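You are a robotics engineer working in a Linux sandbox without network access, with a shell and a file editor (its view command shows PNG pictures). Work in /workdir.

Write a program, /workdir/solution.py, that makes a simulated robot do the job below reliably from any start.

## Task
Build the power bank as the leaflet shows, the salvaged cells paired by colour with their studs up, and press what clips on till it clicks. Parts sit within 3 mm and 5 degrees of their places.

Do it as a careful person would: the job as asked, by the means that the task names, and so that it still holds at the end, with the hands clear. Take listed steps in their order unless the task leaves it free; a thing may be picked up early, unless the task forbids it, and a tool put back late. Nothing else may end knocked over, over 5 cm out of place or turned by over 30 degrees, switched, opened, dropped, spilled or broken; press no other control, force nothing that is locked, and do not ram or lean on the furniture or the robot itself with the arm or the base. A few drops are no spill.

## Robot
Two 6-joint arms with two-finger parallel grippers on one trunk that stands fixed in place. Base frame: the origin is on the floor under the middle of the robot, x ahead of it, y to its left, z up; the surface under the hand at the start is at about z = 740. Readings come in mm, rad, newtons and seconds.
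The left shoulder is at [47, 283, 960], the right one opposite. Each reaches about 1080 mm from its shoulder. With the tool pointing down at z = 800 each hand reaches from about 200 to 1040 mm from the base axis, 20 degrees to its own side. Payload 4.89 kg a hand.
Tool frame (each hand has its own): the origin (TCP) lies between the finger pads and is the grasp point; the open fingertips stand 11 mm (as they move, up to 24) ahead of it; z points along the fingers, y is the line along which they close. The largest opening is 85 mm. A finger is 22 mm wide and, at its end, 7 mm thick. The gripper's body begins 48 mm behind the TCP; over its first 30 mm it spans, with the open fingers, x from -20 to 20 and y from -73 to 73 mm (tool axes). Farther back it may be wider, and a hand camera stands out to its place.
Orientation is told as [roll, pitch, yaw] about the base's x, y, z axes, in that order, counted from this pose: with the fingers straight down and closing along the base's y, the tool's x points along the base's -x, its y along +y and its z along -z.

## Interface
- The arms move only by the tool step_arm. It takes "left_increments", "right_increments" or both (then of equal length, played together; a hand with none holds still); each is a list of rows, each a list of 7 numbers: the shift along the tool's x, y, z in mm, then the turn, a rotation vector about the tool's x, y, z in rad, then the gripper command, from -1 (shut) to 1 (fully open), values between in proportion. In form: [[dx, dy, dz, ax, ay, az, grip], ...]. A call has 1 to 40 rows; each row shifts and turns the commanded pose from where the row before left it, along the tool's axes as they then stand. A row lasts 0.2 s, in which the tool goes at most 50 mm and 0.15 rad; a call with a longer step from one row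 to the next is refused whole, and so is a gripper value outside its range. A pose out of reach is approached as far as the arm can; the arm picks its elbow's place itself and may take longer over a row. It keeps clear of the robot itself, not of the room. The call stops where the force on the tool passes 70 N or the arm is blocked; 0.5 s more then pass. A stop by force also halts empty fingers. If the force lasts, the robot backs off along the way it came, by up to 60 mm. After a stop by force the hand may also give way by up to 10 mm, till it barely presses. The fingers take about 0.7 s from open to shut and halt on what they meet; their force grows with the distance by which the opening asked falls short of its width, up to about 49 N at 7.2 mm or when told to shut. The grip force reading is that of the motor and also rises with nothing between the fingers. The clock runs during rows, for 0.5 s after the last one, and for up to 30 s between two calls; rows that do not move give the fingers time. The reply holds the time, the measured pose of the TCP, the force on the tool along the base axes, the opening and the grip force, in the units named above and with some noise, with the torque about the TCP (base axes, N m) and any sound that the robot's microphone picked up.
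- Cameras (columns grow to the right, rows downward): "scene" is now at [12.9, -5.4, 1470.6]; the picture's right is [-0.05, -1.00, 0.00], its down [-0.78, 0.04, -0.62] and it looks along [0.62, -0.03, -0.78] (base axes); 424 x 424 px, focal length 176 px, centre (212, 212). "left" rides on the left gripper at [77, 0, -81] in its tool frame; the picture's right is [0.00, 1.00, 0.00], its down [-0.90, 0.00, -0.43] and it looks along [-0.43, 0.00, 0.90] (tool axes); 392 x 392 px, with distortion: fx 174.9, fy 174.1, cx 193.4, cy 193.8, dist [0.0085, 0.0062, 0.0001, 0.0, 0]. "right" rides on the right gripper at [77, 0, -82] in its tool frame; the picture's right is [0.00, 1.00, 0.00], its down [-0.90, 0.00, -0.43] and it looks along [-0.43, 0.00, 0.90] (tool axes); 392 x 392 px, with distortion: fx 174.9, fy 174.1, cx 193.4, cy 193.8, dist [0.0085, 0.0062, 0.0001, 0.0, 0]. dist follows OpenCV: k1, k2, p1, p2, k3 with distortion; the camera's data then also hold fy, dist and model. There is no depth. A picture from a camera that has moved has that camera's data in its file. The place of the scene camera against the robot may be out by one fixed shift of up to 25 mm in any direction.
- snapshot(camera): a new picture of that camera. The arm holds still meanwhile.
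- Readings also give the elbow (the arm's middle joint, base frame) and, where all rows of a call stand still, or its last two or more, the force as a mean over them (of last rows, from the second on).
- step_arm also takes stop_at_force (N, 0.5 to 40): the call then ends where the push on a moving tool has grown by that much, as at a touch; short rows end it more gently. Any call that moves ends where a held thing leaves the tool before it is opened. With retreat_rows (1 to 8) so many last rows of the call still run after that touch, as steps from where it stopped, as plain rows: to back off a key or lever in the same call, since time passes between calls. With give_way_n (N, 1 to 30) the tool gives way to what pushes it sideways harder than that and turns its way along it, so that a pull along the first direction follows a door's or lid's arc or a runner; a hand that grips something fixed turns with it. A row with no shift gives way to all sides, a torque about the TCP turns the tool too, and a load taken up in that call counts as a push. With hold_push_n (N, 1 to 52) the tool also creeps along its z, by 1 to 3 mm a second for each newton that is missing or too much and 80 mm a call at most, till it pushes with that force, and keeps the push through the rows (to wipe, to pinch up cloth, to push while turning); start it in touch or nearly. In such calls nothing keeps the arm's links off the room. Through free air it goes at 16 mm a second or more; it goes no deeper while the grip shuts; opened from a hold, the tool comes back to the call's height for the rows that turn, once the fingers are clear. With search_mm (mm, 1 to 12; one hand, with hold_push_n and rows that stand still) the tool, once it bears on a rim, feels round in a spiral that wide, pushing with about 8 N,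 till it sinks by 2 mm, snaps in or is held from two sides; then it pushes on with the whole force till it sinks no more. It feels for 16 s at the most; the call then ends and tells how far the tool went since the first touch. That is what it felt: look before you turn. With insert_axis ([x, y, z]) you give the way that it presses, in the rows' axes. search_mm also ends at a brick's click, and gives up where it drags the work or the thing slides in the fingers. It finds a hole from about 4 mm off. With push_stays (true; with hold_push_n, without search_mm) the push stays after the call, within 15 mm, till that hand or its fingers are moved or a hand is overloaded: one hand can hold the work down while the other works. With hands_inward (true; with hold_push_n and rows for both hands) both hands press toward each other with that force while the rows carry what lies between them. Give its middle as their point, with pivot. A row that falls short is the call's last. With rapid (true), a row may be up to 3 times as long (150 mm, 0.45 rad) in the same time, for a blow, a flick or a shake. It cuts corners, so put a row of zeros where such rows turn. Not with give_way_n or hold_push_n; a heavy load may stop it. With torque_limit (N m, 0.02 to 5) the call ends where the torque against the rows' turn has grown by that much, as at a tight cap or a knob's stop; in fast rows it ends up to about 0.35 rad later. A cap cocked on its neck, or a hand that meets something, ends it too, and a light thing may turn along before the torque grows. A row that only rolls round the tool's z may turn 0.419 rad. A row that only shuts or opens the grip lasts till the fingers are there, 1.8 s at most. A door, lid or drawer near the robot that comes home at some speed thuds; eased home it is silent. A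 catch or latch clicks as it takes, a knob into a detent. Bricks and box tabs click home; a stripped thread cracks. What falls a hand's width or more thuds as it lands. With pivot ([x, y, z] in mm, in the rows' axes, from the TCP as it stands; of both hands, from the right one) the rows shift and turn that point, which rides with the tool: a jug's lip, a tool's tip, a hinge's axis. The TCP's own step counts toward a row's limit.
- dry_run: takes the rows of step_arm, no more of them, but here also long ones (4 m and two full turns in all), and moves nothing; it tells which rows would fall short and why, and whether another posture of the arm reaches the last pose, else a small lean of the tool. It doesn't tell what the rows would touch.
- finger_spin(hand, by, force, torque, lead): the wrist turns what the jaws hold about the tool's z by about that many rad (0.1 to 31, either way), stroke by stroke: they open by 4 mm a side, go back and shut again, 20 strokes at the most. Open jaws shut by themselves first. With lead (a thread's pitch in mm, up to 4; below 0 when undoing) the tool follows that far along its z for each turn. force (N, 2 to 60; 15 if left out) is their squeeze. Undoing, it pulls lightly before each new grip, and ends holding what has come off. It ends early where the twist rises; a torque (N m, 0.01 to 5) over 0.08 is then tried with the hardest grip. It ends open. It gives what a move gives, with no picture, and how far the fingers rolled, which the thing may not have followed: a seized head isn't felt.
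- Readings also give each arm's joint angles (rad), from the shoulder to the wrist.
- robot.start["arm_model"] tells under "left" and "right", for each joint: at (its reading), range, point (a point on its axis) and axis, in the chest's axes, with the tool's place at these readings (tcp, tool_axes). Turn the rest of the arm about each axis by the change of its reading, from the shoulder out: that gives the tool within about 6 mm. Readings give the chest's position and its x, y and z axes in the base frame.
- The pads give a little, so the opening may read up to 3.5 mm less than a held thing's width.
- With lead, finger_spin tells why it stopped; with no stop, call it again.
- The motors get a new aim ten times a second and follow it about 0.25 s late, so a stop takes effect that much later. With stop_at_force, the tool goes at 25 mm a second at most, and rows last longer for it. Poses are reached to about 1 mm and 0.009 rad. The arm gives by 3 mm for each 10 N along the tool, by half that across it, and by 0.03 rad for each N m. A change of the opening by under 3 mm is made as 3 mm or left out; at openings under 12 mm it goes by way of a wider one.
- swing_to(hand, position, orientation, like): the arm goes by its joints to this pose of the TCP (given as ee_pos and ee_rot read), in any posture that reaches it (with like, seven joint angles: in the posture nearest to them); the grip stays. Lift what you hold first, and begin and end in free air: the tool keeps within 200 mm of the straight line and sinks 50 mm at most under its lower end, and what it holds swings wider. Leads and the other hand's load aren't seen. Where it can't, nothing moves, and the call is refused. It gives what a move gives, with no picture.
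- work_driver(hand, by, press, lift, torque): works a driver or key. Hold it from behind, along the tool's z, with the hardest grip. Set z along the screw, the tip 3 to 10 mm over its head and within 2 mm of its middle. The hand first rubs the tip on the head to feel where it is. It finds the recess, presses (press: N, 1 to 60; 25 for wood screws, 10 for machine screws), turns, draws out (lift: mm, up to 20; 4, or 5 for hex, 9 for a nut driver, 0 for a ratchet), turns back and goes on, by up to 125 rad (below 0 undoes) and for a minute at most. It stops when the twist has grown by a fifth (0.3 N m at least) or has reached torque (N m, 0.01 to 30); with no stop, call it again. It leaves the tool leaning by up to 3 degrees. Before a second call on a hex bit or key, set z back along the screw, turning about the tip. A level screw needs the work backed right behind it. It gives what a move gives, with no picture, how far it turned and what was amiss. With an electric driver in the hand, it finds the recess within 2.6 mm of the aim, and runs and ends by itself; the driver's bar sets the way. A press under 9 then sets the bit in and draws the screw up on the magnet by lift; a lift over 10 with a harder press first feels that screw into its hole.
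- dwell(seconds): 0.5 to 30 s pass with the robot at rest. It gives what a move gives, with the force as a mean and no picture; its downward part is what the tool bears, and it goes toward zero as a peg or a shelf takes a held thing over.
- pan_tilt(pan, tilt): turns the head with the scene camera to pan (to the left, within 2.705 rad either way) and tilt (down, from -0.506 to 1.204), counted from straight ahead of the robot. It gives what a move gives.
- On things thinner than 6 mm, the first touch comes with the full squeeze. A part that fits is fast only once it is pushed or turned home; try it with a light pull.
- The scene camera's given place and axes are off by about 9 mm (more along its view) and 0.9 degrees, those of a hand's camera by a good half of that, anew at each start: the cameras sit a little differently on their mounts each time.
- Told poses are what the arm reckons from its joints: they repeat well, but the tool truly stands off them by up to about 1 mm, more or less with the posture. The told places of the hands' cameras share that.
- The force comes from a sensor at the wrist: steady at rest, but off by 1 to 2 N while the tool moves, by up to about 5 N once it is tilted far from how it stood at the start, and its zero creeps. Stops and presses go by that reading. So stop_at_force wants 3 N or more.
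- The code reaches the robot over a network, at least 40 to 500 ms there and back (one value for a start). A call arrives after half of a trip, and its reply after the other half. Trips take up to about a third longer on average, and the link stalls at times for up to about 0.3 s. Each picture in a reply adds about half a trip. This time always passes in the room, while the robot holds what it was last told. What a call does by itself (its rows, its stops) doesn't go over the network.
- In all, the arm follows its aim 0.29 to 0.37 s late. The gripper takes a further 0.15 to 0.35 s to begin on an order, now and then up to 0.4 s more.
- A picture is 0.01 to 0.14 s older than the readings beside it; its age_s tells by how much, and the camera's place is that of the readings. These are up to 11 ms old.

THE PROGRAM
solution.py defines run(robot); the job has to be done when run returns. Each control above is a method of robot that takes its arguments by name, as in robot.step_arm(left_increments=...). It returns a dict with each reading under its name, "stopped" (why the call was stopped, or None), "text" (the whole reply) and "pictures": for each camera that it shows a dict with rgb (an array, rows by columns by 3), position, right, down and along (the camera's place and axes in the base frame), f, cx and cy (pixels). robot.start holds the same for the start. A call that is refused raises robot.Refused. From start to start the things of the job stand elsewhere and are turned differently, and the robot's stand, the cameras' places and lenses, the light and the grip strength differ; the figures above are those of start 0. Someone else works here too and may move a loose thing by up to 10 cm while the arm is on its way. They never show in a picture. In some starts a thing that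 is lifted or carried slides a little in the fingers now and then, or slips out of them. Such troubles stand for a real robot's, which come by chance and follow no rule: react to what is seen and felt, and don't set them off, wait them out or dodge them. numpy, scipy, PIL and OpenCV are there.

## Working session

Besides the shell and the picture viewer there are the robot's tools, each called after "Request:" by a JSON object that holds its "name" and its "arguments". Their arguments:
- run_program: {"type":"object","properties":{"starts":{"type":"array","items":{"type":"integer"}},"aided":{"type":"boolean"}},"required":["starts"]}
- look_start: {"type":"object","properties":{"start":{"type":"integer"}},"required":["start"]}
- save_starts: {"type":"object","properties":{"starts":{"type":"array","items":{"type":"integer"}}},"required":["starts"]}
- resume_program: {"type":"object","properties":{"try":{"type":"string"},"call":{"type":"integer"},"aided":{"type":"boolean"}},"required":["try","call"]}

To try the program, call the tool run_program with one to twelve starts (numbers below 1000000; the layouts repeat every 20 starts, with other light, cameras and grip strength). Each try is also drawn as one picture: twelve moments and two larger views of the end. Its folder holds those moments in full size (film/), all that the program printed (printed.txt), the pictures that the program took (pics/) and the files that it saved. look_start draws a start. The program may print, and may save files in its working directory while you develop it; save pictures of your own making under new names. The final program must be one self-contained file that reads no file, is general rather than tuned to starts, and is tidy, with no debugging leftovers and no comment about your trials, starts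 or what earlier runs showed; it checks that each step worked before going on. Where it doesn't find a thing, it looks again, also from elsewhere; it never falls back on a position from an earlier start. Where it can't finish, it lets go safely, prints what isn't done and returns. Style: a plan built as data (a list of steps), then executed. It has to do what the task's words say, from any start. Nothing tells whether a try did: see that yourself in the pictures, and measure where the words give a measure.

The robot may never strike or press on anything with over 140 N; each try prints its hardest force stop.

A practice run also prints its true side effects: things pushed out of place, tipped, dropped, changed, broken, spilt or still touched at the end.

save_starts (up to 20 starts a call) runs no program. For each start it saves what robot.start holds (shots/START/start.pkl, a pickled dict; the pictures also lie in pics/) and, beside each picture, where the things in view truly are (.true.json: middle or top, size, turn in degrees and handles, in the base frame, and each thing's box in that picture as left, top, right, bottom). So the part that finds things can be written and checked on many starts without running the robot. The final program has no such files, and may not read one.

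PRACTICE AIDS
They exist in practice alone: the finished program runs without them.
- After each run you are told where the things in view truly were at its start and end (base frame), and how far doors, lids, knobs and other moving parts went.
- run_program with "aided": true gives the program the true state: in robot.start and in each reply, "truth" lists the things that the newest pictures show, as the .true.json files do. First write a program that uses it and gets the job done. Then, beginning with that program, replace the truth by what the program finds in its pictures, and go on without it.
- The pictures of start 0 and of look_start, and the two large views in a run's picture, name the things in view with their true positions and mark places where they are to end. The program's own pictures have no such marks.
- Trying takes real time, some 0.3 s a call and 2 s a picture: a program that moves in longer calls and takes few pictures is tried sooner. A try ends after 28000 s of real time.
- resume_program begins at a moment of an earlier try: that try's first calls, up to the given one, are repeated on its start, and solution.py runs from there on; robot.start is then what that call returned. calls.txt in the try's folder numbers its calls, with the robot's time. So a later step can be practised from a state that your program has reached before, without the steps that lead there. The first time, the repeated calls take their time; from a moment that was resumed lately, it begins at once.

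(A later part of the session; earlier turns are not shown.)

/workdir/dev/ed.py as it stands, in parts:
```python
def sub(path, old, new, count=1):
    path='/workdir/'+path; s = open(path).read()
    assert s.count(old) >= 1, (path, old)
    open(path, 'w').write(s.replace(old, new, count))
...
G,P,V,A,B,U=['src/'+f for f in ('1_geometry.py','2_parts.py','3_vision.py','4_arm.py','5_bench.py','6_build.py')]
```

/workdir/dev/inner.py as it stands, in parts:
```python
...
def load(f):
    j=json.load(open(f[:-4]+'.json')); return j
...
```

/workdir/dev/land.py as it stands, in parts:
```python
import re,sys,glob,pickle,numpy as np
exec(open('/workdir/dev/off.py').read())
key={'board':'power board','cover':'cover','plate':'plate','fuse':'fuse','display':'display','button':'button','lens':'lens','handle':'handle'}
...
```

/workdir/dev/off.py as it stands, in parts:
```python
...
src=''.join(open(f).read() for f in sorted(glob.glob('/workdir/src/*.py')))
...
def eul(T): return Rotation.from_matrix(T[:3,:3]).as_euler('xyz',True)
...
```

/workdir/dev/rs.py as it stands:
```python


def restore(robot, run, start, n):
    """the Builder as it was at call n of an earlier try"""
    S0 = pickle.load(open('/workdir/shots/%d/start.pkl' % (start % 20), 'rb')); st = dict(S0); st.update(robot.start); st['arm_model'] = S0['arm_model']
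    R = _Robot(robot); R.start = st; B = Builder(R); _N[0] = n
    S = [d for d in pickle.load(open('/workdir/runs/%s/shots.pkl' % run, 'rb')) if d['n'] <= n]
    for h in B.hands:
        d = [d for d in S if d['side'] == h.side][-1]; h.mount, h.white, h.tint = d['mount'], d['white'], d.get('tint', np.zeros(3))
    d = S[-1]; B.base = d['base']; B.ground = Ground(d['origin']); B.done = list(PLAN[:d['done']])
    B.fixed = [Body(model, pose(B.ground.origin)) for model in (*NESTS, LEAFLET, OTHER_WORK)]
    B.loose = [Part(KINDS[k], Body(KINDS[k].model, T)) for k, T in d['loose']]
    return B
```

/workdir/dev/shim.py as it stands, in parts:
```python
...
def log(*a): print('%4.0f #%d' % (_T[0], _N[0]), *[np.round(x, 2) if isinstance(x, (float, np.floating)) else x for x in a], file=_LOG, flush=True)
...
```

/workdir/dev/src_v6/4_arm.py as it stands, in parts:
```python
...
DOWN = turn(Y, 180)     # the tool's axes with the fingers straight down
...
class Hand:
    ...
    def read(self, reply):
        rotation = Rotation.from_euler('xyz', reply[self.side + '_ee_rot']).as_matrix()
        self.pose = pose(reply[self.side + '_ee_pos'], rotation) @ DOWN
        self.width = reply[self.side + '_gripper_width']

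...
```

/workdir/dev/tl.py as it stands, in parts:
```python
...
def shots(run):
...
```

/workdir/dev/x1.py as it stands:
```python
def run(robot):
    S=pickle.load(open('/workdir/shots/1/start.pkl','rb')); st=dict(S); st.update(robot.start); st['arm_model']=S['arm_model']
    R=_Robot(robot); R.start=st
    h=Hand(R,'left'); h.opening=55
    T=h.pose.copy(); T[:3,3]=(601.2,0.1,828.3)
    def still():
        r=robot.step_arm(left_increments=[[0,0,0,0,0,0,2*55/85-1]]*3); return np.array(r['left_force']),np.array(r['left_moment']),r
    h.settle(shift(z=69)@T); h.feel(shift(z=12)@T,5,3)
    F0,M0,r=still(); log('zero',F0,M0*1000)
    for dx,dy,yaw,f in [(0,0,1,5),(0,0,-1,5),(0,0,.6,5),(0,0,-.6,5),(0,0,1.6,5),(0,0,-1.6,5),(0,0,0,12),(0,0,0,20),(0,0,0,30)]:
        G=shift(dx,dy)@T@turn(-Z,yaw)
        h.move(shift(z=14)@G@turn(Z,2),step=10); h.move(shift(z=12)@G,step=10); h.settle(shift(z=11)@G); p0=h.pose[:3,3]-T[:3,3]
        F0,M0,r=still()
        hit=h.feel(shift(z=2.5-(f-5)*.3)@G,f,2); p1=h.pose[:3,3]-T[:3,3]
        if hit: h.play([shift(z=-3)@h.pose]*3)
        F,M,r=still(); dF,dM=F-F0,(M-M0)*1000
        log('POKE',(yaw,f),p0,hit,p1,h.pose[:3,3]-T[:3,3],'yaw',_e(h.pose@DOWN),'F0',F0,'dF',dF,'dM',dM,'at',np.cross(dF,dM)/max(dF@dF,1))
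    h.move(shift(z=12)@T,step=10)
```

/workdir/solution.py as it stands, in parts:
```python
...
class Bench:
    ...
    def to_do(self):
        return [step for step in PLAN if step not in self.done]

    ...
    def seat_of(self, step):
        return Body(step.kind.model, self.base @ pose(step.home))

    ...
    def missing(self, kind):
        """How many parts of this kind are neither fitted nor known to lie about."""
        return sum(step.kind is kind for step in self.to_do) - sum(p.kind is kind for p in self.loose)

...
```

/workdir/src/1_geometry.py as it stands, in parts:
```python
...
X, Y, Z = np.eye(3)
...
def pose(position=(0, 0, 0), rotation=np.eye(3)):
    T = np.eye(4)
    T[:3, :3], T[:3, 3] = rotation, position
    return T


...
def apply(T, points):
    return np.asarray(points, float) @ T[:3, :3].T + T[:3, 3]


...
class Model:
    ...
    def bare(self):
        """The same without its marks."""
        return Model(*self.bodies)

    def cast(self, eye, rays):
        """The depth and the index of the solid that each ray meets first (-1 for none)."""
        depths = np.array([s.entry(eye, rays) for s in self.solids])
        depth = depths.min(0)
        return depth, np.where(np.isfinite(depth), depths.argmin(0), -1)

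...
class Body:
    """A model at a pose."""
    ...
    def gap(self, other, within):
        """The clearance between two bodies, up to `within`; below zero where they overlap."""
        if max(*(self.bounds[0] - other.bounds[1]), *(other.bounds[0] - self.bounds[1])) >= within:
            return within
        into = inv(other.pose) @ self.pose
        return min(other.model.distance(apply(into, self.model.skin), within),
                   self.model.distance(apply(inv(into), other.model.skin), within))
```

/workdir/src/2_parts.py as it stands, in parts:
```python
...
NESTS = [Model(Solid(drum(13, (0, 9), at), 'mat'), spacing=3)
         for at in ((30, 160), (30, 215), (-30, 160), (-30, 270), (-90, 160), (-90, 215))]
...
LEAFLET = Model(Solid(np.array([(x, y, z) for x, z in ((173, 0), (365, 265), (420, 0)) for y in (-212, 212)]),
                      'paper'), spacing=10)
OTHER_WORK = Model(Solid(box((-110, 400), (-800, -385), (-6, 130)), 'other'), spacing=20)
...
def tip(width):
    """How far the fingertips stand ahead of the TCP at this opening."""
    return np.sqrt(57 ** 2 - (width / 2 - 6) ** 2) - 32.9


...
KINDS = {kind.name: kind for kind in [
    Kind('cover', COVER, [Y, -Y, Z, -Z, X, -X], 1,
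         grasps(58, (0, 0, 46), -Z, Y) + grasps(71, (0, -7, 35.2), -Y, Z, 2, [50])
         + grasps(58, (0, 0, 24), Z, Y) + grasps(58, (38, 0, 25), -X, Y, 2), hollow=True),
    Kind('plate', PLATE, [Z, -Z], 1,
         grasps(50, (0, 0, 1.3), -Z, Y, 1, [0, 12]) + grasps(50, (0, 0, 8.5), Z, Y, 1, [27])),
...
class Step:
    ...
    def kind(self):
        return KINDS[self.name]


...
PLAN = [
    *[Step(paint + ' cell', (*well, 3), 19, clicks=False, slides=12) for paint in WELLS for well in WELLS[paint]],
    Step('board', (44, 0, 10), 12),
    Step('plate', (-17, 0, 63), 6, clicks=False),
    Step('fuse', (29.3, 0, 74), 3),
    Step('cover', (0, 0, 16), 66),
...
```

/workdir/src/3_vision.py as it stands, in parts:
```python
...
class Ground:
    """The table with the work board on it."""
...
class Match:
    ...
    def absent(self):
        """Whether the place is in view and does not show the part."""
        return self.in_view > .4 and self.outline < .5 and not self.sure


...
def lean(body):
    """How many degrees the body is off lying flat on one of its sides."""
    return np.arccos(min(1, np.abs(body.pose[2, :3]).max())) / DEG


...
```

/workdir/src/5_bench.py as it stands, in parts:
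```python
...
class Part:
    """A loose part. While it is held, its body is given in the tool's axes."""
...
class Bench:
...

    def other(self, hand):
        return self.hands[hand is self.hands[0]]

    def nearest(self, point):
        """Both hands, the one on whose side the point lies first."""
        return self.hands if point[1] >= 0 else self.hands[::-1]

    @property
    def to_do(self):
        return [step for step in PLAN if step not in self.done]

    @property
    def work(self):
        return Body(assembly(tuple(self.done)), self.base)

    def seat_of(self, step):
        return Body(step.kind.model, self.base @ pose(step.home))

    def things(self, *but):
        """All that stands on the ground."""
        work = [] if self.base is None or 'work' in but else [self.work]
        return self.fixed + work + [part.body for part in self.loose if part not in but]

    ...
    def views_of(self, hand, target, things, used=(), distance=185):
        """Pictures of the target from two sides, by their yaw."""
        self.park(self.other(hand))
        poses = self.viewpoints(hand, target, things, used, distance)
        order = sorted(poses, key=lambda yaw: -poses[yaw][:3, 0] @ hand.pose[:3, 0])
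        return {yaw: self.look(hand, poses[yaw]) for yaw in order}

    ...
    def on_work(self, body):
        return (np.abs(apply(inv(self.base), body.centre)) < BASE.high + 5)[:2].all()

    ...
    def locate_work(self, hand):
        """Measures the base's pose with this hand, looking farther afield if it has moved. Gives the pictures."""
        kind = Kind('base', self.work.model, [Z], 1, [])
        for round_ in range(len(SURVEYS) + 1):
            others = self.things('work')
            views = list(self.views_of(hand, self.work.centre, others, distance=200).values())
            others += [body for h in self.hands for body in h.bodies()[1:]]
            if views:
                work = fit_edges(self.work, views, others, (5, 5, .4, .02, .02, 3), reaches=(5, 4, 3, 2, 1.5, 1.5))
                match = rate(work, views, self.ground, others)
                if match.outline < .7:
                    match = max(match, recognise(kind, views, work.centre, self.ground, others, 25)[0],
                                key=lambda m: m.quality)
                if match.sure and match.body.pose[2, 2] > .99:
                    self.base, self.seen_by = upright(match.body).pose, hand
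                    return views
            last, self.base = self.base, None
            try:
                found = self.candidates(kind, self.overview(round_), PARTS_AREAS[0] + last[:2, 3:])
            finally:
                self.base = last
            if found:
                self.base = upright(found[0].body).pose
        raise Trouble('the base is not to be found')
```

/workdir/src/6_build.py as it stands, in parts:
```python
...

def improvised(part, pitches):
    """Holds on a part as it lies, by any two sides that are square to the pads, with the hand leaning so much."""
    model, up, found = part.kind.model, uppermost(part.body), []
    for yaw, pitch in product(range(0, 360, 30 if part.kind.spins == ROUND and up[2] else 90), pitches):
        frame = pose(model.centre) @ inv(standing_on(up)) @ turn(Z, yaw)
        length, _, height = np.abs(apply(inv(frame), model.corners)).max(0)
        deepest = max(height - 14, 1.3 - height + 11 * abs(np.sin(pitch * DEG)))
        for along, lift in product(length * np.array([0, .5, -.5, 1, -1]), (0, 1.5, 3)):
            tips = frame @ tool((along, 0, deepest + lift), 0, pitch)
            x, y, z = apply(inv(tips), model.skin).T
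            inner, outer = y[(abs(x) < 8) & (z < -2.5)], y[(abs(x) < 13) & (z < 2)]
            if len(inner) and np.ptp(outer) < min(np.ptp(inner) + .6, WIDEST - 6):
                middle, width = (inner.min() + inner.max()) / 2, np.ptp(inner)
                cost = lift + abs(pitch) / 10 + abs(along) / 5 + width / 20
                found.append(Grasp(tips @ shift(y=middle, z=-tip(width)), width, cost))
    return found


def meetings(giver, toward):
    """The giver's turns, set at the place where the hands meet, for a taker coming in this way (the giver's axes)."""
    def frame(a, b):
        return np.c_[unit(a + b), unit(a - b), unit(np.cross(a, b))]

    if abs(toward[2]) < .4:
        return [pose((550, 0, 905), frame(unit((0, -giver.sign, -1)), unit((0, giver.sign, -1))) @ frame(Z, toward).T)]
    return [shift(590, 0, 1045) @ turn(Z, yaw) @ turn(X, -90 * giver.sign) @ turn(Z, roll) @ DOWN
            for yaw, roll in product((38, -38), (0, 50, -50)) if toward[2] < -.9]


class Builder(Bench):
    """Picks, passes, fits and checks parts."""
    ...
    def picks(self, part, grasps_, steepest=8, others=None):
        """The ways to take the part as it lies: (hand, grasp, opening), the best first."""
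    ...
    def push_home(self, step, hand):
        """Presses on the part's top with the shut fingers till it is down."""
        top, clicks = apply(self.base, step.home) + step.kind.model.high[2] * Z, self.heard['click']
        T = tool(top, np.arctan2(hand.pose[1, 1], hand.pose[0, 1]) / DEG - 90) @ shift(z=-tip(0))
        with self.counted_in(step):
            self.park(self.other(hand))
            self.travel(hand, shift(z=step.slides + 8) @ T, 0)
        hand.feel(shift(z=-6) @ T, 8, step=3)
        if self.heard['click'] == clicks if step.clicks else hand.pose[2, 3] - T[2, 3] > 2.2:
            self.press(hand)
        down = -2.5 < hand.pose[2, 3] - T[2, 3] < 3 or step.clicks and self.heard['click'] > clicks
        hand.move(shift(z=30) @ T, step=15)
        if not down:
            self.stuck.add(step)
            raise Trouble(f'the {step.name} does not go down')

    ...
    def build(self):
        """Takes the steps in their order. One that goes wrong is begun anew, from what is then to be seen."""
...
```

```bash
cd /workdir && sed -n 239,330p runs/033_start84/log.txt | cut -c1-200; echo ......; sed -n 76,110p runs/033_start81/log.txt | cut -c1-220
```

```text
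 442 #257 DROP plate [ 0.7 -1.6 -0. ]
 444 #258 !! TROUBLE in play the plate slipped out of the fingers
 444 #258 free_hands
 446 #259 ==== STEP plate 7
 453 #263    rec plate 0.87/0.90 [(1540, 0), (1399, 179), (1396, 180)]
 453 #263    fit seated 2 moved [-0.   0.3  1. ] [-0.7  0.1 -0.4]
 453 #263    rate seated merit 1540 share 0.87 outline 0.90 view 0.48
 453 #263    askew plate 0.87/0.90 [650.7  65.1 815.5] [ -0.1  -0.7 -90.4]
 453 #263 examine plate 2 [650.7  65.1 815.5] [ -0.2  -0.8 -90.4] [([651.0, 67.0, 814.0], -90.0, 0)]
 453 #263 finish
 453 #263 push_home
 459 #265    arm l [8] [650.9, 64.4, 840.8] F [-1.5, -0.7, 6.3] w 0.0 
 461 #266 !! TROUBLE in push_home the plate does not go down
 461 #266 free_hands
 462 #267 ==== STEP plate 7
 469 #271    rec plate 0.87/0.90 [(1546, 0), (1396, 179), (1389, 180)]
 469 #271    fit seated 2 moved [0.1 0.3 0.8] [-0.3  0.1 -0.3]
 469 #271    rate seated merit 1547 share 0.87 outline 0.89 view 0.48
 469 #271    askew plate 0.87/0.89 [650.9  65.  815.3] [ -0.1  -0.3 -90.2]
 469 #271 examine plate 2 [650.9  65.  815.3] [ -0.1  -0.3 -90.2] [([652.0, 67.0, 814.0], -90.0, 0)]
 527 #308 !! TROUBLE in locate_work the base is not to be found
 527 #308 free_hands
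 527 #308 ==== STEP plate 7
 538 #313    rec plate 0.87/0.89 [(1568, 0), (1388, 180), (1386, 180)]
 538 #313    fit seated 2 moved [-0.3 -2.7  1. ] [-1.8  0.6 -0.7]
 538 #313    rate seated merit 1518 share 0.84 outline 0.89 view 0.49
 538 #313    askew plate 0.84/0.89 [650.8  65.7 815.5] [ -0.6  -1.8 -90.7]
 538 #313 examine plate 2 [650.8  65.  815.2] [ -0.1  -0.4 -90.2] [([652.0, 67.0, 814.0], -90.0, 0)]
 598 #350 !! TROUBLE in locate_work the base is not to be found
 598 #350 free_hands
 598 #350 ==== STEP plate 7
 608 #355    rec plate 0.87/0.90 [(1677, 0), (1444, 180), (1443, 180)]
 608 #355    fit seated 2 moved [ 0.1 -1.1  0.2] [-1.1 -0.3 -0.2]
 608 #355    rate seated merit 1036 share 0.58 outline 0.61 view 0.48
 608 #355    askew plate 0.87/0.90 [650.8  65.3 815.4] [ -0.4  -0.6 -90.3]
 608 #355 examine plate 2 [650.8  65.1 815.4] [ -0.2  -0.3 -90.2] [([652.0, 67.0, 814.0], -90.0, 0)]
 666 #392 !! TROUBLE in locate_work the base is not to be found
 666 #392 free_hands
 666 #392 ==== STEP plate 7
 677 #397    rec plate 0.87/0.90 [(1667, 0), (1443, 179), (1441, 180)]
 677 #397    fit seated 2 moved [-0.1 -1.2  0.7] [-1.4  0.3 -0.2]
 677 #397    rate seated merit 1096 share 0.61 outline 0.63 view 0.49
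 677 #397    askew plate 0.87/0.90 [650.9  65.1 815.2] [ -0.2  -0.5 -90.2]
 677 #397 examine plate 2 [651.   64.8 815.1] [ -0.1  -0.1 -90.1] [([652.0, 67.0, 814.0], -90.0, 0)]
 736 #434 !! TROUBLE in locate_work the base is not to be found
 736 #434 free_hands
 736 #434 ==== STEP plate 7
 748 #439    rec plate 0.87/0.90 [(1698, 0), (1463, 179), (1460, 180)]
 748 #439    fit seated 2 moved [ 0.2 -1.2  0.1] [-0.9 -0.3 -0.2]
 748 #439    rate seated merit 1026 share 0.57 outline 0.61 view 0.48
 748 #439    askew plate 0.87/0.90 [651.   64.7 815.3] [ -0.2   0.1 -90. ]
 748 #439 examine plate 2 [651.   64.8 815.3] [ -0.1  -0.1 -90.1] [([652.0, 67.0, 814.0], -90.0, 0)]
 808 #476 !! TROUBLE in locate_work the base is not to be found
 808 #476 free_hands
 808 #476 ==== STEP plate 7
 819 #481    rec plate 0.87/0.91 [(1663, 0), (1446, 180), (1439, 180)]
 819 #481    fit seated 2 moved [-0.1 -1.1  0.6] [-1.9  0.1 -0.5]
 819 #481    rate seated merit 1086 share 0.61 outline 0.62 view 0.48
 819 #481    askew plate 0.87/0.91 [650.7  64.9 815.5] [ -0.4  -0.5 -90.3]
 819 #481 examine plate 2 [650.8  64.8 815.4] [ -0.3  -0.2 -90.1] [([652.0, 67.0, 814.0], -90.0, 0)]
 878 #518 !! TROUBLE in locate_work the base is not to be found
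 878 #518 free_hands
 878 #518 ==== STEP plate 7
 888 #523    rec plate 0.88/0.88 [(1631, 0), (1514, 180), (1508, 180)]
 888 #523    fit seated 2 moved [ 2.7 -1.3  1. ] [-1.1  0.3  0.1]
 888 #523    rate seated merit 1622 share 0.87 outline 0.89 view 0.50
 888 #523    askew plate 0.87/0.89 [650.9  65.2 815.5] [ -0.3  -1.1 -90.5]
 888 #523 examine plate 2 [650.9  65.  815.4] [ -0.3  -0.6 -90.3] [([652.0, 67.0, 814.0], -90.0, 0)]
 888 #523 shift_aside
 888 #523 pick l [647.4  65.2 827.5][ -0.6 -14.7  -0.1] 85.0
 899 #525    arm l [6] [646.7, 65.3, 827.4] F [-0.3, -0.4, -1.1] w 85.0 
 899 #526    fit pick 1 moved [-0.4  0.1 -0. ] [ 0.  -0.  -0.2]
 899 #526    rate pick merit 1700 share 0.91 outline 0.89 view 0.58
 899 #526    fit pick 3 moved [ 0.   0.  -0.4] [ 0.4 -0.4  0.1]
 901 #527 grip l 76.6 off [-0.6  0.   0.4][-0.  -0.3 -0. ]
 901 #528    held plate truth-exp in tool [-0.7  0.9  1.4] tilt 0 yaw -90.0 [  0.1  -0.9 -90.2]
 903 #529 set_down
 909 #531    arm l [4] [574.9, -211.6, 765.4] F [-0.7, -0.1, -0.6] w 76.6 stopped in row 11 (left hand): force
 920 #537    rec plate 0.88/0.77 [(3267, 0), (2992, 180), (2987, 180)]
 920 #537    rec handle 0.86/0.79 [(964, 0), (-58, 180)]
 920 #537    rec display 0.76/0.88 [(814, 0), (527, 180), (165, 180)]
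 920 #537    rec lens 0.68/0.80 [(247, 0), (231, 90), (274, 90)]
 920 #537 examine plate 2 [ 579.7 -213.1  751.7] [ -0.    0.  -90.1] [([580.0, -211.0, 751.0], -90.0, 0)]
 936 #542    fit locate_work 2 moved [ 2.9 -0.2 -0.1] [-0.  -0.   0.8]
 936 #542    rate locate_work merit 6007 share 0.56 outline 0.78 view 0.98
 936 #542 work r [650.9  49.3 746. ][  0.    0.  -89.8] [([651.0, 50.0, 757.0], -90.0, 0)]
 936 #542 pick r [ 579.7 -213.1  768.4][ 0.  -0.  89.9] 64
 944 #547    arm r [6] [579.7, -212.9, 767.8] F [-0.2, -0.9, 0.2] w 64.0 
 944 #548    fit pick 1 moved [0.6 1.5 0.1] [0.  0.  0.2]
 944 #548    rate pick merit 2956 share 0.81 outline 0.93 view 1.00
 944 #548    fit pick 3 moved [ 0.4  0.5 -0.3] [0.  0.  0.2]
 946 #549 grip r 49.7 off [-0.3  0.  -0.3][ 0.  -0.2  0. ]
......
 183 #101 DROP pink cell [ 5.5 -3.5  4.5]
 184 #102 !! TROUBLE in play the pink cell slipped out of the fingers
 184 #102 free_hands
 186 #103 ==== STEP pink cell 2
 194 #107    rec pink cell -0.16/0.43 [(-48, 0), (-57, 179)]
 201 #111    rec pink cell 0.00/0.17 [(0, 0), (-6, 180)]
 201 #111    fit seated 4 moved [-1.1 -0.7 -0.6] [-1.6  2.5  1.6]
 201 #111    rate seated merit -215 share -0.23 outline 0.23 view 0.94
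 201 #111    askew pink cell 0.85/0.83 [605.3  24.1 792.5] [ 17.5 -18.6 -93.4]
 201 #111 examine pink cell 4 [605.3  24.1 792.5] [ 17.5 -18.6 -93.4] [([593.0, 277.0, 778.0], -101.0, 0), ([605.0, 25.0, 793.0], -111.0, 25)]
 201 #111 shift_aside
 201 #111 pick l [600.4  24.4 837.3][  5.    5.1 -59. ] 31.75
 224 #116    arm l [6] [600.4, 23.9, 837.6] F [0.6, 0.1, 0.1] w 32.0 
 224 #117    fit pick 1 moved [-0.  -0.3 -0.1] [-0. -0.  0.]
 224 #117    rate pick merit 283 share 0.63 outline 0.40 view 0.97
 225 #118 !! TROUBLE in pick the pink cell is not between the fingers
 225 #118 free_hands
 227 #119 ==== STEP pink cell 2
 235 #123    rec pink cell 0.22/0.53 [(138, 0), (131, 176)]
 243 #127    rec pink cell 0.09/0.44 [(51, 0), (45, 178)]
 243 #127    fit seated 4 moved [-0.5  0.2 -1.3] [-0.4  1.8  0. ]
 243 #127    rate seated merit -215 share -0.25 outline 0.17 view 0.91
 243 #127    askew pink cell 0.77/0.87 [605.8  23.2 790.8] [ 17.8 -17.9 -93.7]
 243 #127 examine pink cell 4 [605.8  23.2 790.8] [ 17.8 -17.9 -93.7] [([593.0, 277.0, 778.0], -101.0, 0), ([605.0, 25.0, 793.0], -111.0, 25)]
 243 #127 shift_aside
 243 #127 !! TROUBLE in shift_aside the fingers cannot get at the pink cell
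 243 #127 free_hands
 275 #128 ==== STEP pink cell 2
 282 #132    rec pink cell 0.23/0.50 [(126, 0), (101, 174)]
 290 #136    rec pink cell 0.07/0.37 [(32, 0), (24, 178)]
 290 #136    fit seated 4 moved [-0.6  0.9 -1.4] [0.5 2.5 2. ]
 290 #136    rate seated merit -212 share -0.25 outline 0.17 view 0.90
 290 #136    askew pink cell 0.77/0.88 [605.7  23.2 790.9] [ 18.3 -17.8 -94.4]
 290 #136 examine pink cell 4 [605.7  23.2 790.9] [ 18.3 -17.8 -94.4] [([593.0, 277.0, 778.0], -101.0, 0), ([605.0, 25.0, 793.0], -111.0, 25)]
 290 #136 shift_aside
```

```bash
cd /workdir && cat dev/x6.py dev/ed.py; grep -n "" runs/033_start81/calls.txt | sed -n '98,106p' | cut -c1-150; ls -la runs/033_start81 | head; df -h /workdir | tail -1; nproc; uptime
```

```text
def put_on_work(B, name, at):
    kind = KINDS[name]; part, views = B.find(kind)
    hand, grasp, opening = B.picks(part, kind.grasps, 16)[0]
    B.locate_work(hand); B.pick(part, views, hand, grasp, opening)
    shelf = Shelf(B.ground.origin, MAT_Z + COVER_TOP + 2); held = hand.held
    for yaw in (0, 180, 90, -90):
        R = pose(rotation=B.base[:3, :3]) @ turn(Z, yaw) @ standing_on(uppermost(part.body))
        T = shelf.lay(kind.model, R, apply(B.base, (*at, 0))).pose @ inv(held.body.pose)
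        if hand.reaches(T, shift(z=30) @ T): break
    B.travel(hand, shift(z=25) @ T); hand.feel(shift(z=-3) @ T, 4, step=3); B.let_go(hand, 8, 50)

def run(robot):
    B = restore(robot, '021_start12', 12, 342)
    try:
        put_on_work(B, 'button', (50, 15))
        B.fit(B.to_do[0])
        B.fit(B.to_do[0])
        put_on_work(B, 'handle', (8, 14))
        B.survey = lambda *a, f=B.survey: f(*a) if a[0] != 'skip' else None
        B.find_base = lambda: 'skip'
        B.build(); B.free_hands()
    except Exception as e: log('EXC', repr(e), [f.lineno for f in traceback.extract_tb(e.__traceback__)])
    pickle.dump(_SH, open('shots.pkl', 'wb'))
def sub(path, old, new, count=1):
    path='/workdir/'+path; s = open(path).read()
    assert s.count(old) >= 1, (path, old)
    open(path, 'w').write(s.replace(old, new, count))
def between(path, a, b, new):
    path='/workdir/'+path; s = open(path).read(); i = s.index(a); j = s.index(b, i) if b else len(s)
    open(path, 'w').write(s[:i] + new + s[j:])
G,P,V,A,B,U=['src/'+f for f in ('1_geometry.py','2_parts.py','3_vision.py','4_arm.py','5_bench.py','6_build.py')]
98:98 177.6 s step_arm
99:99 177.8 s snapshot
100:100 179.7 s step_arm
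101:101 182.6 s step_arm
102:102 184.5 s step_arm
103:103 186.3 s step_arm
104:104 188.9 s step_arm
105:105 189.1 s snapshot
106:106 193.7 s step_arm
total 33320
drwxr-xr-x   4 agent agent     4096 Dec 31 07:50 .
drwxr-xr-x 112 agent agent     4096 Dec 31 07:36 ..
-rw-r--r--   1 agent agent     3867 Jan  1  1970 calls.txt
drwxr-xr-x   2 agent agent     4096 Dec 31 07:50 film
-rw-r--r--   1 agent agent  1010077 Jan  1  1970 film.png
-rw-r--r--   1 agent agent    10856 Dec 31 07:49 log.txt
drwxr-xr-x   2 agent agent     4096 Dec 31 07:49 pics
-rw-r--r--   1 agent agent      702 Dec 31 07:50 printed.txt
-rw-r--r--   1 agent agent 32969183 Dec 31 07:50 shots.pkl
/dev/vda        252G   11G   71G  14% /
2
 09:53:12 up 1 day, 23 min,  0 users,  load average: 0.00, 0.00, 0.00
```

```bash
cd /workdir && python3 - <<'E'
exec(open('dev/ed.py').read())
sub(G,'''    def cast(self, eye, rays):
        """The depth and the index''','''    @property
    def crown(self):
        """How high it is on its own axis."""
        eye = (self.high[2] + 1) * Z
        return eye[2] - self.bare.cast(eye, -Z[None])[0][0]

    def cast(self, eye, rays):
        """The depth and the index''')
sub(U,"step.kind.model.high[2] * Z","step.kind.model.crown * Z")
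sub(V,"self.outline < .5 and not self.sure","self.outline < .5 and not self.likely")
sub(B,'''            views = list(self.views_of(hand, self.work.centre, others, distance=200).values())
''','''            beside = [body for body in others if not self.on_work(body)]
            views = list(self.views_of(hand, self.work.centre, beside, distance=200).values())
''')
E
cat > dev/c1.py <<'E'
exec(open('/workdir/dev/off.py').read())
print({k:(round(v.model.crown,1),v.model.high[2]) for k,v in KINDS.items()})
S0=pickle.load(open('/workdir/shots/1/start.pkl','rb'))
class R: start=S0
S=pickle.load(open('/workdir/runs/033_start81/shots.pkl','rb')); d=[s for s in S if s['n']<=136][-1]
B=Builder(R); B.base=d['base']; B.ground=Ground(d['origin']); B.done=list(PLAN[:d['done']])
B.fixed=[Body(m,pose(B.ground.origin)) for m in (*NESTS,LEAFLET,OTHER_WORK)]
B.loose=[Part(KINDS[k],Body(KINDS[k].model,T)) for k,T in d['loose']]
part=min(B.loose,key=lambda p:np.linalg.norm(p.body.centre-B.work.centre)); print(part.kind.name,part.body.centre,lean(part.body),part.body.top,B.work.top, part.body.gap(B.work,9))
import time
for rep in ('(0, 1.5, 3)','(0, 1.5, 3, 6)','(0, 1.5, 3, 6, 9)'):
    s=src[src.index('def improvised'):src.index('def meetings')].replace('(0, 1.5, 3)',rep); exec(s)
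    t=time.time(); holds=improvised(part,(0,15,-15,30,-30)); P=B.picks(part,holds,45); print(rep,len(holds),len(P),round(time.time()-t,1))
    for h,g,o in P[:3]: print('  ',h.side,(part.body.pose@g.pose)[:3,3],eul(part.body.pose@g.pose@DOWN),apply(g.pose,tip(g.width)*Z),round(g.cost,1),o)
E
python3 dev/c1.py
```

```text
{'cover': (np.float64(70.4), np.float64(70.4)), 'plate': (np.float64(8.3), np.float64(11.0)), 'board': (np.float64(64.0), np.float64(64.0)), 'green cell': (np.float64(64.4), np.float64(64.4)), 'pink cell': (np.float64(64.4), np.float64(64.4)), 'blue cell': (np.float64(64.4), np.float64(64.4)), 'handle': (np.float64(22.0), np.float64(22.0)), 'display': (np.float64(9.0), np.float64(9.0)), 'fuse': (np.float64(8.0), np.float64(8.0)), 'button': (np.float64(10.0), np.float64(10.0)), 'lens': (np.float64(14.0), np.float64(14.0))}
pink cell [605.8  23.2 790.8] 25.039736318993523 823.7936276298077 813.4 -4.610847302465881
(0, 1.5, 3) 732 0 11.1
(0, 1.5, 3, 6) 976 4 14.0
   left [599.9  24.  838.4] [  5.6   5.5 -59.1] [ 3.9  2.2 56.4] 10.8 31.790867627846264
   right [599.9  24.  838.4] [  5.6   5.5 -59.1] [ 3.9  2.2 56.4] 10.8 31.790867627846264
   right [599.9  24.  838.4] [ -5.6  -5.5 120.9] [ 3.9  2.2 56.4] 10.8 31.790867627846264
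(0, 1.5, 3, 6, 9) 1212 20 16.6
   left [599.9  24.  838.4] [  5.6   5.5 -59.1] [ 3.9  2.2 56.4] 10.8 31.790867627846264
   left [599.1  24.9 841.1] [  5.6   5.5 -59.1] [ 3.9  2.2 59.4] 13.8 31.790867627846264
   left [595.   32.  840.9] [  6.1 -24.3 -62.2] [ 7.7  4.5 59.4] 11.7 31.608670642963503
```

```bash
cd /workdir && python3 - <<'E'
exec(open('dev/ed.py').read())
sub(U,"(0, 1.5, 3)):","(0, 1.5, 3, 6, 9)):")
E
cat > dev/x7.py <<'E'

CASES = {189.1: ('033_start81', 81, 105, 2), }
def run(robot):
    t = robot.start.get('time'); print('time', t, list(robot.start)[:4])
    run_, start, n, more = min(CASES.items(), key=lambda c: abs(c[0] - t))[1]
    B = restore(robot, run_, start, n)
    for p in B.loose:
        if B.on_work(p.body): p.doubt = 30
    goal = len(B.done) + more
    del PLAN[goal + 1:goal + 1]
    fit = B.fit
    def fit_(step):
        if len(B.done) >= goal: raise StopIteration
        fit(step)
    B.fit = fit_
    B.survey = lambda *a, f=B.survey: f(*a) if a[0] != 'skip' else None
    B.find_base = lambda: 'skip'
    try: B.build()
    except StopIteration: print('reached', len(B.done))
    except Exception as e: log('EXC', repr(e), [f.lineno for f in traceback.extract_tb(e.__traceback__)]); print('EXC', repr(e))
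    pickle.dump(_SH, open('shots.pkl', 'wb'))
E
grep -E "^(10[3-7]) " runs/033_start81/calls.txt;  grep -E "^(319|32[0-3]) " runs/033_start62/calls.txt; grep -E "^(44[89]|45[0-2]) " runs/033_start89/calls.txt;  grep -E "^(26[7-9]|27[01]) " runs/033_start84/calls.txt
```

```text
103 186.3 s step_arm
104 188.9 s step_arm
105 189.1 s snapshot
106 193.7 s step_arm
107 193.9 s snapshot
319 661.9 s step_arm
320 664.6 s step_arm
321 664.9 s snapshot
322 669.8 s step_arm
323 670.1 s snapshot
448 960.1 s step_arm
449 962.8 s step_arm
450 963.1 s snapshot
451 968.1 s step_arm
452 968.5 s snapshot
267 462.4 s step_arm
268 464.2 s step_arm
269 464.3 s snapshot
270 468.6 s step_arm
271 468.7 s snapshot
```

```bash
cd /workdir && python3 - <<'E'
exec(open('dev/ed.py').read())
sub('dev/x7.py',"CASES = {189.1: ('033_start81', 81, 105, 2), }","CASES = {193.7: ('033_start81', 81, 106, 2), 669.8: ('033_start62', 62, 322, 2), 468.6: ('033_start84', 84, 270, 2)}")
sub('dev/x7.py',"    del PLAN[goal + 1:goal + 1]\n","    if start == 84: B.stuck.add(B.to_do[0])\n")
E
./mk dev; cat dev/rs.py dev/x7.py >> solution.py
```

```text
1889 solution.py
```

Request:
{"name": "resume_program", "arguments": {"try": "033_start81", "call": 106, "aided": true}}

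```text
start 81: the program ran to its end; ended at 344 s after 75 calls; force stops 0; side effects: none; picture: runs/034_start81/film.png
truly, at the start (base frame, mm): green round cell middle [544.0, 206.0, 778.0], turned 23.0 degrees; green round cell middle [619.0, 180.0, 778.0], turned 109.0 degrees; pink round cell middle [593.0, 277.0, 778.0], turned -101.0 degrees; pink round cell middle [509.0, 160.0, 778.0], turned -90.0 degrees; blue round cell middle [649.0, 239.0, 778.0], turned -13.0 degrees; blue round cell middle [582.0, 141.0, 778.0], turned -54.0 degrees; white contact plate middle [717.0, 231.0, 751.0], turned 113.0 degrees; blue power board middle [482.0, -283.0, 755.0], turned 76.0 degrees; red fuse link middle [445.0, 289.0, 748.0], turned 107.0 degrees; orange power bank cover middle [711.0, -139.0, 775.0], turned -92.0 degrees; charge display middle [555.0, -109.0, 750.0], turned 142.0 degrees; green power button middle [545.0, 30.0, 751.0], turned -91.0 degrees; white torch lens middle [441.0, -211.0, 750.0], turned -69.0 degrees; black carrying handle middle [642.0, -264.0, 752.0], turned 102.0 degrees; power bank base middle [599.0, 0.0, 757.0], turned -90.0 degrees; beige work board middle [709.0, 0.0, 747.0], turned -90.0 degrees
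truly, at the end (base frame, mm): green round cell middle [586.0, 44.0, 781.0], turned 16.0 degrees; green round cell middle [613.0, 44.0, 781.0], turned 105.0 degrees; pink round cell middle [586.0, 17.0, 781.0], turned -124.0 degrees; pink round cell middle [613.0, 17.0, 781.0], turned -107.0 degrees; blue round cell middle [649.0, 239.0, 778.0], turned -13.0 degrees; blue round cell middle [582.0, 141.0, 778.0], turned -54.0 degrees; white contact plate middle [717.0, 231.0, 751.0], turned 113.0 degrees; blue power board middle [482.0, -283.0, 755.0], turned 76.0 degrees; red fuse link middle [445.0, 289.0, 748.0], turned 107.0 degrees; orange power bank cover middle [711.0, -139.0, 775.0], turned -92.0 degrees; charge display middle [555.0, -109.0, 750.0], turned 142.0 degrees; green power button middle [545.0, 30.0, 751.0], turned -91.0 degrees; white torch lens middle [441.0, -211.0, 750.0], turned -69.0 degrees; black carrying handle middle [642.0, -264.0, 752.0], turned 102.0 degrees; power bank base middle [599.0, 0.0, 757.0], turned -90.0 degrees; beige work board middle [709.0, 0.0, 747.0], turned -90.0 degrees
time 193.7 ['stopped', 'text', 'time', 'left_ee_pos']
reached 4
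```

Request:
{"name": "resume_program", "arguments": {"try": "033_start62", "call": 322, "aided": true}}

```text
start 62: the program ran to its end; ended at 786 s after 52 calls; force stops 0; side effects: none; picture: runs/035_start62/film.png
truly, at the start (base frame, mm): green round cell middle [509.0, 115.0, 778.0], turned -90.0 degrees; green round cell middle [640.0, 8.0, 778.0], turned 93.0 degrees; pink round cell middle [559.0, 200.0, 778.0], turned -32.0 degrees; pink round cell middle [509.0, 60.0, 778.0], turned -90.0 degrees; blue round cell middle [680.0, 160.0, 778.0], turned -55.0 degrees; blue round cell middle [574.0, 96.0, 778.0], turned 118.0 degrees; white contact plate middle [714.0, 90.0, 751.0], turned -90.0 degrees; blue power board middle [543.0, -224.0, 755.0], turned -48.0 degrees; red fuse link middle [440.0, 19.0, 747.0], turned -114.0 degrees; orange power bank cover middle [691.0, -363.0, 775.0], turned 7.0 degrees; charge display middle [470.0, -156.0, 750.0], turned 179.0 degrees; green power button middle [441.0, -97.0, 745.0], turned 134.0 degrees; white torch lens middle [551.0, -284.0, 753.0], turned -16.0 degrees; black carrying handle middle [694.0, -171.0, 752.0], turned 88.0 degrees; power bank base middle [599.0, -100.0, 757.0], turned -90.0 degrees; beige work board middle [709.0, -100.0, 747.0], turned -90.0 degrees
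truly, at the end (base frame, mm): green round cell middle [586.0, -55.0, 781.0], turned -95.0 degrees; green round cell middle [613.0, -55.0, 781.0], turned 87.0 degrees; pink round cell middle [586.0, -82.0, 781.0], turned -57.0 degrees; blue round cell middle [587.0, -110.0, 781.0], turned -82.0 degrees; blue round cell middle [613.0, -110.0, 781.0], turned 93.0 degrees; white contact plate middle [600.0, -83.0, 814.0], turned -90.0 degrees; blue power board middle [600.0, -147.0, 789.0], turned -90.0 degrees; red fuse link middle [600.0, -129.0, 824.0], turned -90.0 degrees; orange power bank cover middle [691.0, -363.0, 775.0], turned 7.0 degrees; charge display middle [470.0, -156.0, 750.0], turned 179.0 degrees; green power button middle [441.0, -97.0, 745.0], turned 134.0 degrees; black carrying handle middle [694.0, -171.0, 752.0], turned 88.0 degrees; power bank base middle [600.0, -100.0, 757.0], turned -90.0 degrees; beige work board middle [709.0, -100.0, 747.0], turned -90.0 degrees; leaflet middle [868.0, -100.0, 879.0], turned -90.0 degrees
time 669.8 ['stopped', 'text', 'time', 'left_ee_pos']
reached 9
```

Request:
{"name": "resume_program", "arguments": {"try": "033_start84", "call": 270, "aided": true}}

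```text
start 84: the program ran to its end; ended at 595 s after 75 calls; force stops 0; side effects: none; picture: runs/036_start84/film.png
truly, at the start (base frame, mm): green round cell middle [559.0, 265.0, 778.0], turned -90.0 degrees; green round cell middle [682.0, 237.0, 778.0], turned -96.0 degrees; pink round cell middle [601.0, 448.0, 772.0], turned 46.0 degrees; pink round cell middle [559.0, 210.0, 778.0], turned -90.0 degrees; blue round cell middle [681.0, 308.0, 778.0], turned -109.0 degrees; blue round cell middle [598.0, 192.0, 778.0], turned -166.0 degrees; white contact plate middle [559.0, 107.0, 751.0], turned 132.0 degrees; blue power board middle [551.0, -247.0, 755.0], turned -106.0 degrees; red fuse link middle [489.0, 196.0, 744.0], turned 87.0 degrees; orange power bank cover middle [765.0, -67.0, 775.0], turned -98.0 degrees; charge display middle [510.0, -149.0, 750.0], turned -7.0 degrees; green power button middle [641.0, 256.0, 751.0], turned -174.0 degrees; white torch lens middle [654.0, -249.0, 753.0], turned -44.0 degrees; black carrying handle middle [632.0, -79.0, 752.0], turned 61.0 degrees; power bank base middle [649.0, 50.0, 757.0], turned -90.0 degrees; beige work board middle [759.0, 50.0, 747.0], turned -90.0 degrees
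truly, at the end (base frame, mm): green round cell middle [638.0, 93.0, 781.0], turned -110.0 degrees; pink round cell middle [638.0, 66.0, 781.0], turned -21.0 degrees; blue round cell middle [638.0, 39.0, 781.0], turned -143.0 degrees; blue round cell middle [665.0, 40.0, 781.0], turned 165.0 degrees; white contact plate middle [652.0, 66.0, 814.0], turned -90.0 degrees; blue power board middle [652.0, 2.0, 789.0], turned -91.0 degrees; red fuse link middle [652.0, 20.0, 824.0], turned 90.0 degrees; orange power bank cover middle [765.0, -67.0, 775.0], turned -98.0 degrees; charge display middle [510.0, -149.0, 750.0], turned -7.0 degrees; green power button middle [641.0, 256.0, 751.0], turned -174.0 degrees; black carrying handle middle [632.0, -79.0, 752.0], turned 61.0 degrees; power bank base middle [652.0, 50.0, 757.0], turned -90.0 degrees; beige work board middle [759.0, 50.0, 747.0], turned -90.0 degrees; leaflet middle [918.0, 50.0, 879.0], turned -90.0 degrees; black barrel plug middle [458.0, -454.0, 745.0], turned -90.0 degrees; black barrel plug middle [458.0, -506.0, 745.0], turned -90.0 degrees
time 468.6 ['stopped', 'text', 'time', 'left_ee_pos']
reached 9
```

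```bash
cd /workdir; python3 dev/land.py 'runs/032*' | grep -E "cover|63 .*board"; for s in 67 71 74 63; do k=cover; [ $s = 63 ] && k=board; n=$(grep "DROP $k" runs/032_start$s/log.txt | sed 's/.*#\([0-9]*\) .*/\1/'); echo start $s drop $n; awk -v n=$n '$1>=n && $1<=n+8' runs/032_start$s/calls.txt | tr '\n' ';'; echo; grep -A7 "DROP $k" runs/032_start$s/log.txt | cut -c1-150; done
```

```text
032_start63 266 board [-3.9 -6.6 11.1] -> (array([-13.,  -0.,   8.]), 22) 2439 s survey survey survey survey survey survey survey survey
032_start67 384 cover [ 0.3 -0.4  0. ] -> (array([-1.,  1.,  3.]), 0) 1482 s survey survey survey survey survey survey survey survey
032_start71 413 cover [-0.5 -0.6  0. ] -> (array([ 6., -0.,  5.]), 2) 1421 s survey survey survey survey survey survey survey survey
032_start74 360 cover [ 0.7  0.  -0. ] -> (array([-1.,  1.,  3.]), 0) 1372 s survey survey survey survey survey survey survey survey
start 67 drop 384
384 702.6 s step_arm;385 704.3 s step_arm;386 707.4 s step_arm;387 707.5 s snapshot;388 709.5 s step_arm;389 709.5 s snapshot;390 712.7 s step_arm;391 712.8 s snapshot;392 714.8 s step_arm;
 703 #384 DROP cover [ 0.3 -0.4  0. ]
 704 #385 !! TROUBLE in play the cover slipped out of the fingers
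 704 #385 free_hands
 704 #385 ==== STEP cover 9
 704 #385 examine cover 0 [648.8  99.  797.2] [  0.    0.  -89.5] [([549.0, 1.0, 903.0], -180.0, 46)]
 704 #385 survey
 728 #402 stock 5 han(667,-172|69) dis(570,-12|75) but(757,312|89) len(558,-211|88) cov(652,101|52)
 738 #403 examine cover 0 [652.4 101.8 784.2] [ 0.   1.6 89.8] [([650.0, 100.0, 800.0], -90.0, 0)]
start 71 drop 413
413 760.6 s step_arm;414 762.4 s step_arm;415 766.0 s step_arm;416 768.8 s step_arm;417 768.9 s snapshot;418 771.0 s step_arm;419 771.1 s snapshot;420 774.2 s step_arm;421 774.3 s snapshot;
 761 #413 DROP cover [-0.5 -0.6  0. ]
 762 #414 !! TROUBLE in play the cover slipped out of the fingers
 762 #414 free_hands
 762 #414 ==== STEP cover 9
 766 #415 examine cover 0 [602.1  -2.3 797.2] [  0.    0.  -89.4] [([548.0, 1.0, 901.0], -179.0, 47)]
 766 #415 survey
 790 #432 stock 4 han(458,-227|71) dis(695,-126|85) but(660,291|93) len(458,-56|74)
 817 #442 stock 4 han(458,-227|71) dis(695,-126|85) but(660,291|93) len(458,-56|74)
start 74 drop 360
360 644.1 s step_arm;361 645.8 s step_arm;362 648.9 s step_arm;363 649.0 s snapshot;364 650.9 s step_arm;365 651.0 s snapshot;366 654.0 s step_arm;367 654.0 s snapshot;368 656.0 s step_arm;
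 644 #360 DROP cover [ 0.7  0.  -0. ]
 646 #361 !! TROUBLE in play the cover slipped out of the fingers
 646 #361 free_hands
 646 #361 ==== STEP cover 9
 646 #361 examine cover 0 [598.9  99.4 797.2] [  0.    0.  -89.8] [([551.0, -1.0, 904.0], -179.0, 46)]
 646 #361 survey
 668 #378 stock 4 han(476,-182|75) dis(717,35|83) but(508,204|89) len(572,-197|76)
 697 #388 stock 4 han(476,-182|75) dis(717,35|83) but(508,204|89) len(572,-197|76)
start 63 drop 266
266 465.8 s step_arm;267 467.2 s step_arm;268 468.9 s step_arm;269 476.5 s step_arm;270 476.6 s snapshot;271 480.8 s step_arm;272 480.9 s snapshot;273 485.8 s step_arm;274 485.9 s snapshot;
 466 #266 DROP board [-3.9 -6.6 11.1]
 467 #267 !! TROUBLE in play the board slipped out of the fingers
 467 #267 free_hands
 469 #268 ==== STEP board 6
 481 #272    rec board 0.24/0.37 [(178, 0), (154, 178), (52, 179)]
 490 #276    rec board 0.27/0.28 [(151, 0), (94, 178), (64, 178)]
 490 #276    fit confirmed 4 moved [-0.2  0.2  0.3] [ 2.4  0.2 -0.5]
 490 #276    rate confirmed merit -457 share -0.21 outline 0.21 view 0.88
```

```bash
cd /workdir && python3 - <<'E'
exec(open('dev/ed.py').read())
sub('dev/x7.py',"CASES = {","CASES = {766.0: ('032_start71', 71, 415, 1), 704.3: ('032_start67', 67, 385, 1), 476.5: ('032_start63', 63, 269, 1), ")
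sub('dev/x7.py',"    goal = len(B.done) + more\n","    goal = len(B.done) + more\n    if B.missing(B.to_do[0].kind): B.loose.append(Part(B.to_do[0].kind, B.seat_of(B.to_do[0]), doubt=30))\n")
E
./mk; awk 'length>120' solution.py; python3 -m pyflakes solution.py 2>&1 | head; grep -n "log(\|pickle\|open(" solution.py | head; mkdir -p dev/src_v7; cp src/* dev/src_v7/
```

```text
1807 solution.py
python3.13: No module named pyflakes
400:    logs = np.log(np.maximum(colours / white, 0) + .08) - np.log(1.08)
```

Request:
{"name": "run_program", "arguments": {"starts": [2508]}}

```text
start 2508: the program ran to its end; ended at 981 s after 475 calls; force stops 0; side effects: none; picture: runs/037_start2508/film.png
truly, at the start (base frame, mm): green round cell middle [537.0, 204.0, 778.0], turned -69.0 degrees; green round cell middle [661.0, 127.0, 778.0], turned 50.0 degrees; pink round cell middle [582.0, 352.0, 772.0], turned -107.0 degrees; pink round cell middle [509.0, 160.0, 778.0], turned -90.0 degrees; blue round cell middle [716.0, 249.0, 778.0], turned -179.0 degrees; blue round cell middle [570.0, 132.0, 778.0], turned 13.0 degrees; white contact plate middle [472.0, 301.0, 751.0], turned 66.0 degrees; blue power board middle [459.0, -157.0, 755.0], turned -124.0 degrees; red fuse link middle [464.0, 55.0, 750.0], turned 57.0 degrees; orange power bank cover middle [459.0, -278.0, 775.0], turned 0.0 degrees; charge display middle [701.0, -272.0, 750.0], turned -69.0 degrees; green power button middle [659.0, -44.0, 751.0], turned 27.0 degrees; white torch lens middle [717.0, -140.0, 753.0], turned 91.0 degrees; black carrying handle middle [459.0, -229.0, 752.0], turned 0.0 degrees; power bank base middle [599.0, 0.0, 757.0], turned -90.0 degrees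; beige work board middle [709.0, 0.0, 747.0], turned -90.0 degrees
truly, at the end (base frame, mm): orange power bank cover middle [601.0, 0.0, 798.0], turned -90.0 degrees; black carrying handle middle [618.0, 0.0, 843.0], turned 90.0 degrees; black barrel plug middle [408.0, -504.0, 745.0], turned -90.0 degrees; black barrel plug middle [408.0, -556.0, 745.0], turned -90.0 degrees; black lead middle [302.0, -530.0, 742.0]; blue slim plug middle [407.0, -620.0, 744.0], turned -90.0 degrees; blue wide plug middle [408.0, -672.0, 744.0], turned -90.0 degrees; blue lead middle [302.0, -646.0, 742.0]; red slim plug middle [407.0, -736.0, 744.0], turned -90.0 degrees
fuse: the fuse is not between the fingers
The power bank is built.
```

```bash
cd /workdir && ./mk dev; cat dev/rs.py dev/x7.py >> solution.py
```

```text
1889 solution.py
```

Request:
{"name": "resume_program", "arguments": {"try": "032_start71", "call": 415, "aided": true}}

```text
start 71: the program ran to its end; ended at 876 s after 50 calls; force stops 0; side effects: none; picture: runs/038_start71/film.png
truly, at the start (base frame, mm): green round cell middle [509.0, 215.0, 778.0], turned -90.0 degrees; green round cell middle [683.0, 89.0, 778.0], turned 55.0 degrees; pink round cell middle [617.0, 259.0, 778.0], turned 37.0 degrees; pink round cell middle [523.0, 124.0, 778.0], turned -79.0 degrees; blue round cell middle [665.0, 221.0, 778.0], turned 3.0 degrees; blue round cell middle [609.0, 120.0, 778.0], turned -176.0 degrees; white contact plate middle [705.0, -46.0, 751.0], turned 171.0 degrees; blue power board middle [459.0, -128.0, 752.0], turned 162.0 degrees; red fuse link middle [485.0, 271.0, 750.0], turned -165.0 degrees; orange power bank cover middle [736.0, -262.0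, 775.0], turned -178.0 degrees; charge display middle [694.0, -126.0, 750.0], turned 17.0 degrees; green power button middle [660.0, 290.0, 751.0], turned -84.0 degrees; white torch lens middle [457.0, -58.0, 753.0], turned 33.0 degrees; black carrying handle middle [458.0, -227.0, 752.0], turned -156.0 degrees; black barrel plug middle [408.0, -504.0, 745.0], turned -90.0 degrees; power bank base middle [599.0, 0.0, 757.0], turned -90.0 degrees
truly, at the end (base frame, mm): green round cell middle [588.0, 41.0, 781.0], turned -129.0 degrees; green round cell middle [615.0, 41.0, 781.0], turned 34.0 degrees; pink round cell middle [588.0, 14.0, 781.0], turned 16.0 degrees; pink round cell middle [616.0, 14.0, 781.0], turned -134.0 degrees; blue round cell middle [588.0, -13.0, 781.0], turned -19.0 degrees; blue round cell middle [616.0, -13.0, 781.0], turned 148.0 degrees; white contact plate middle [602.0, 14.0, 814.0], turned -90.0 degrees; blue power board middle [603.0, -50.0, 789.0], turned -89.0 degrees; red fuse link middle [603.0, -32.0, 824.0], turned 91.0 degrees; orange power bank cover middle [602.0, -3.0, 798.0], turned -89.0 degrees; charge display middle [694.0, -126.0, 750.0], turned 17.0 degrees; green power button middle [660.0, 290.0, 751.0], turned -84.0 degrees; white torch lens middle [457.0, -58.0, 753.0], turned 33.0 degrees; black carrying handle middle [458.0, -227.0, 752.0], turned -156.0 degrees; power bank base middle [602.0, -3.0, 757.0], turned -89.0 degrees; beige work board middle [709.0, 0.0, 747.0], turned -90.0 degrees
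time 766.0 ['stopped', 'text', 'time', 'left_ee_pos']
reached 10
```

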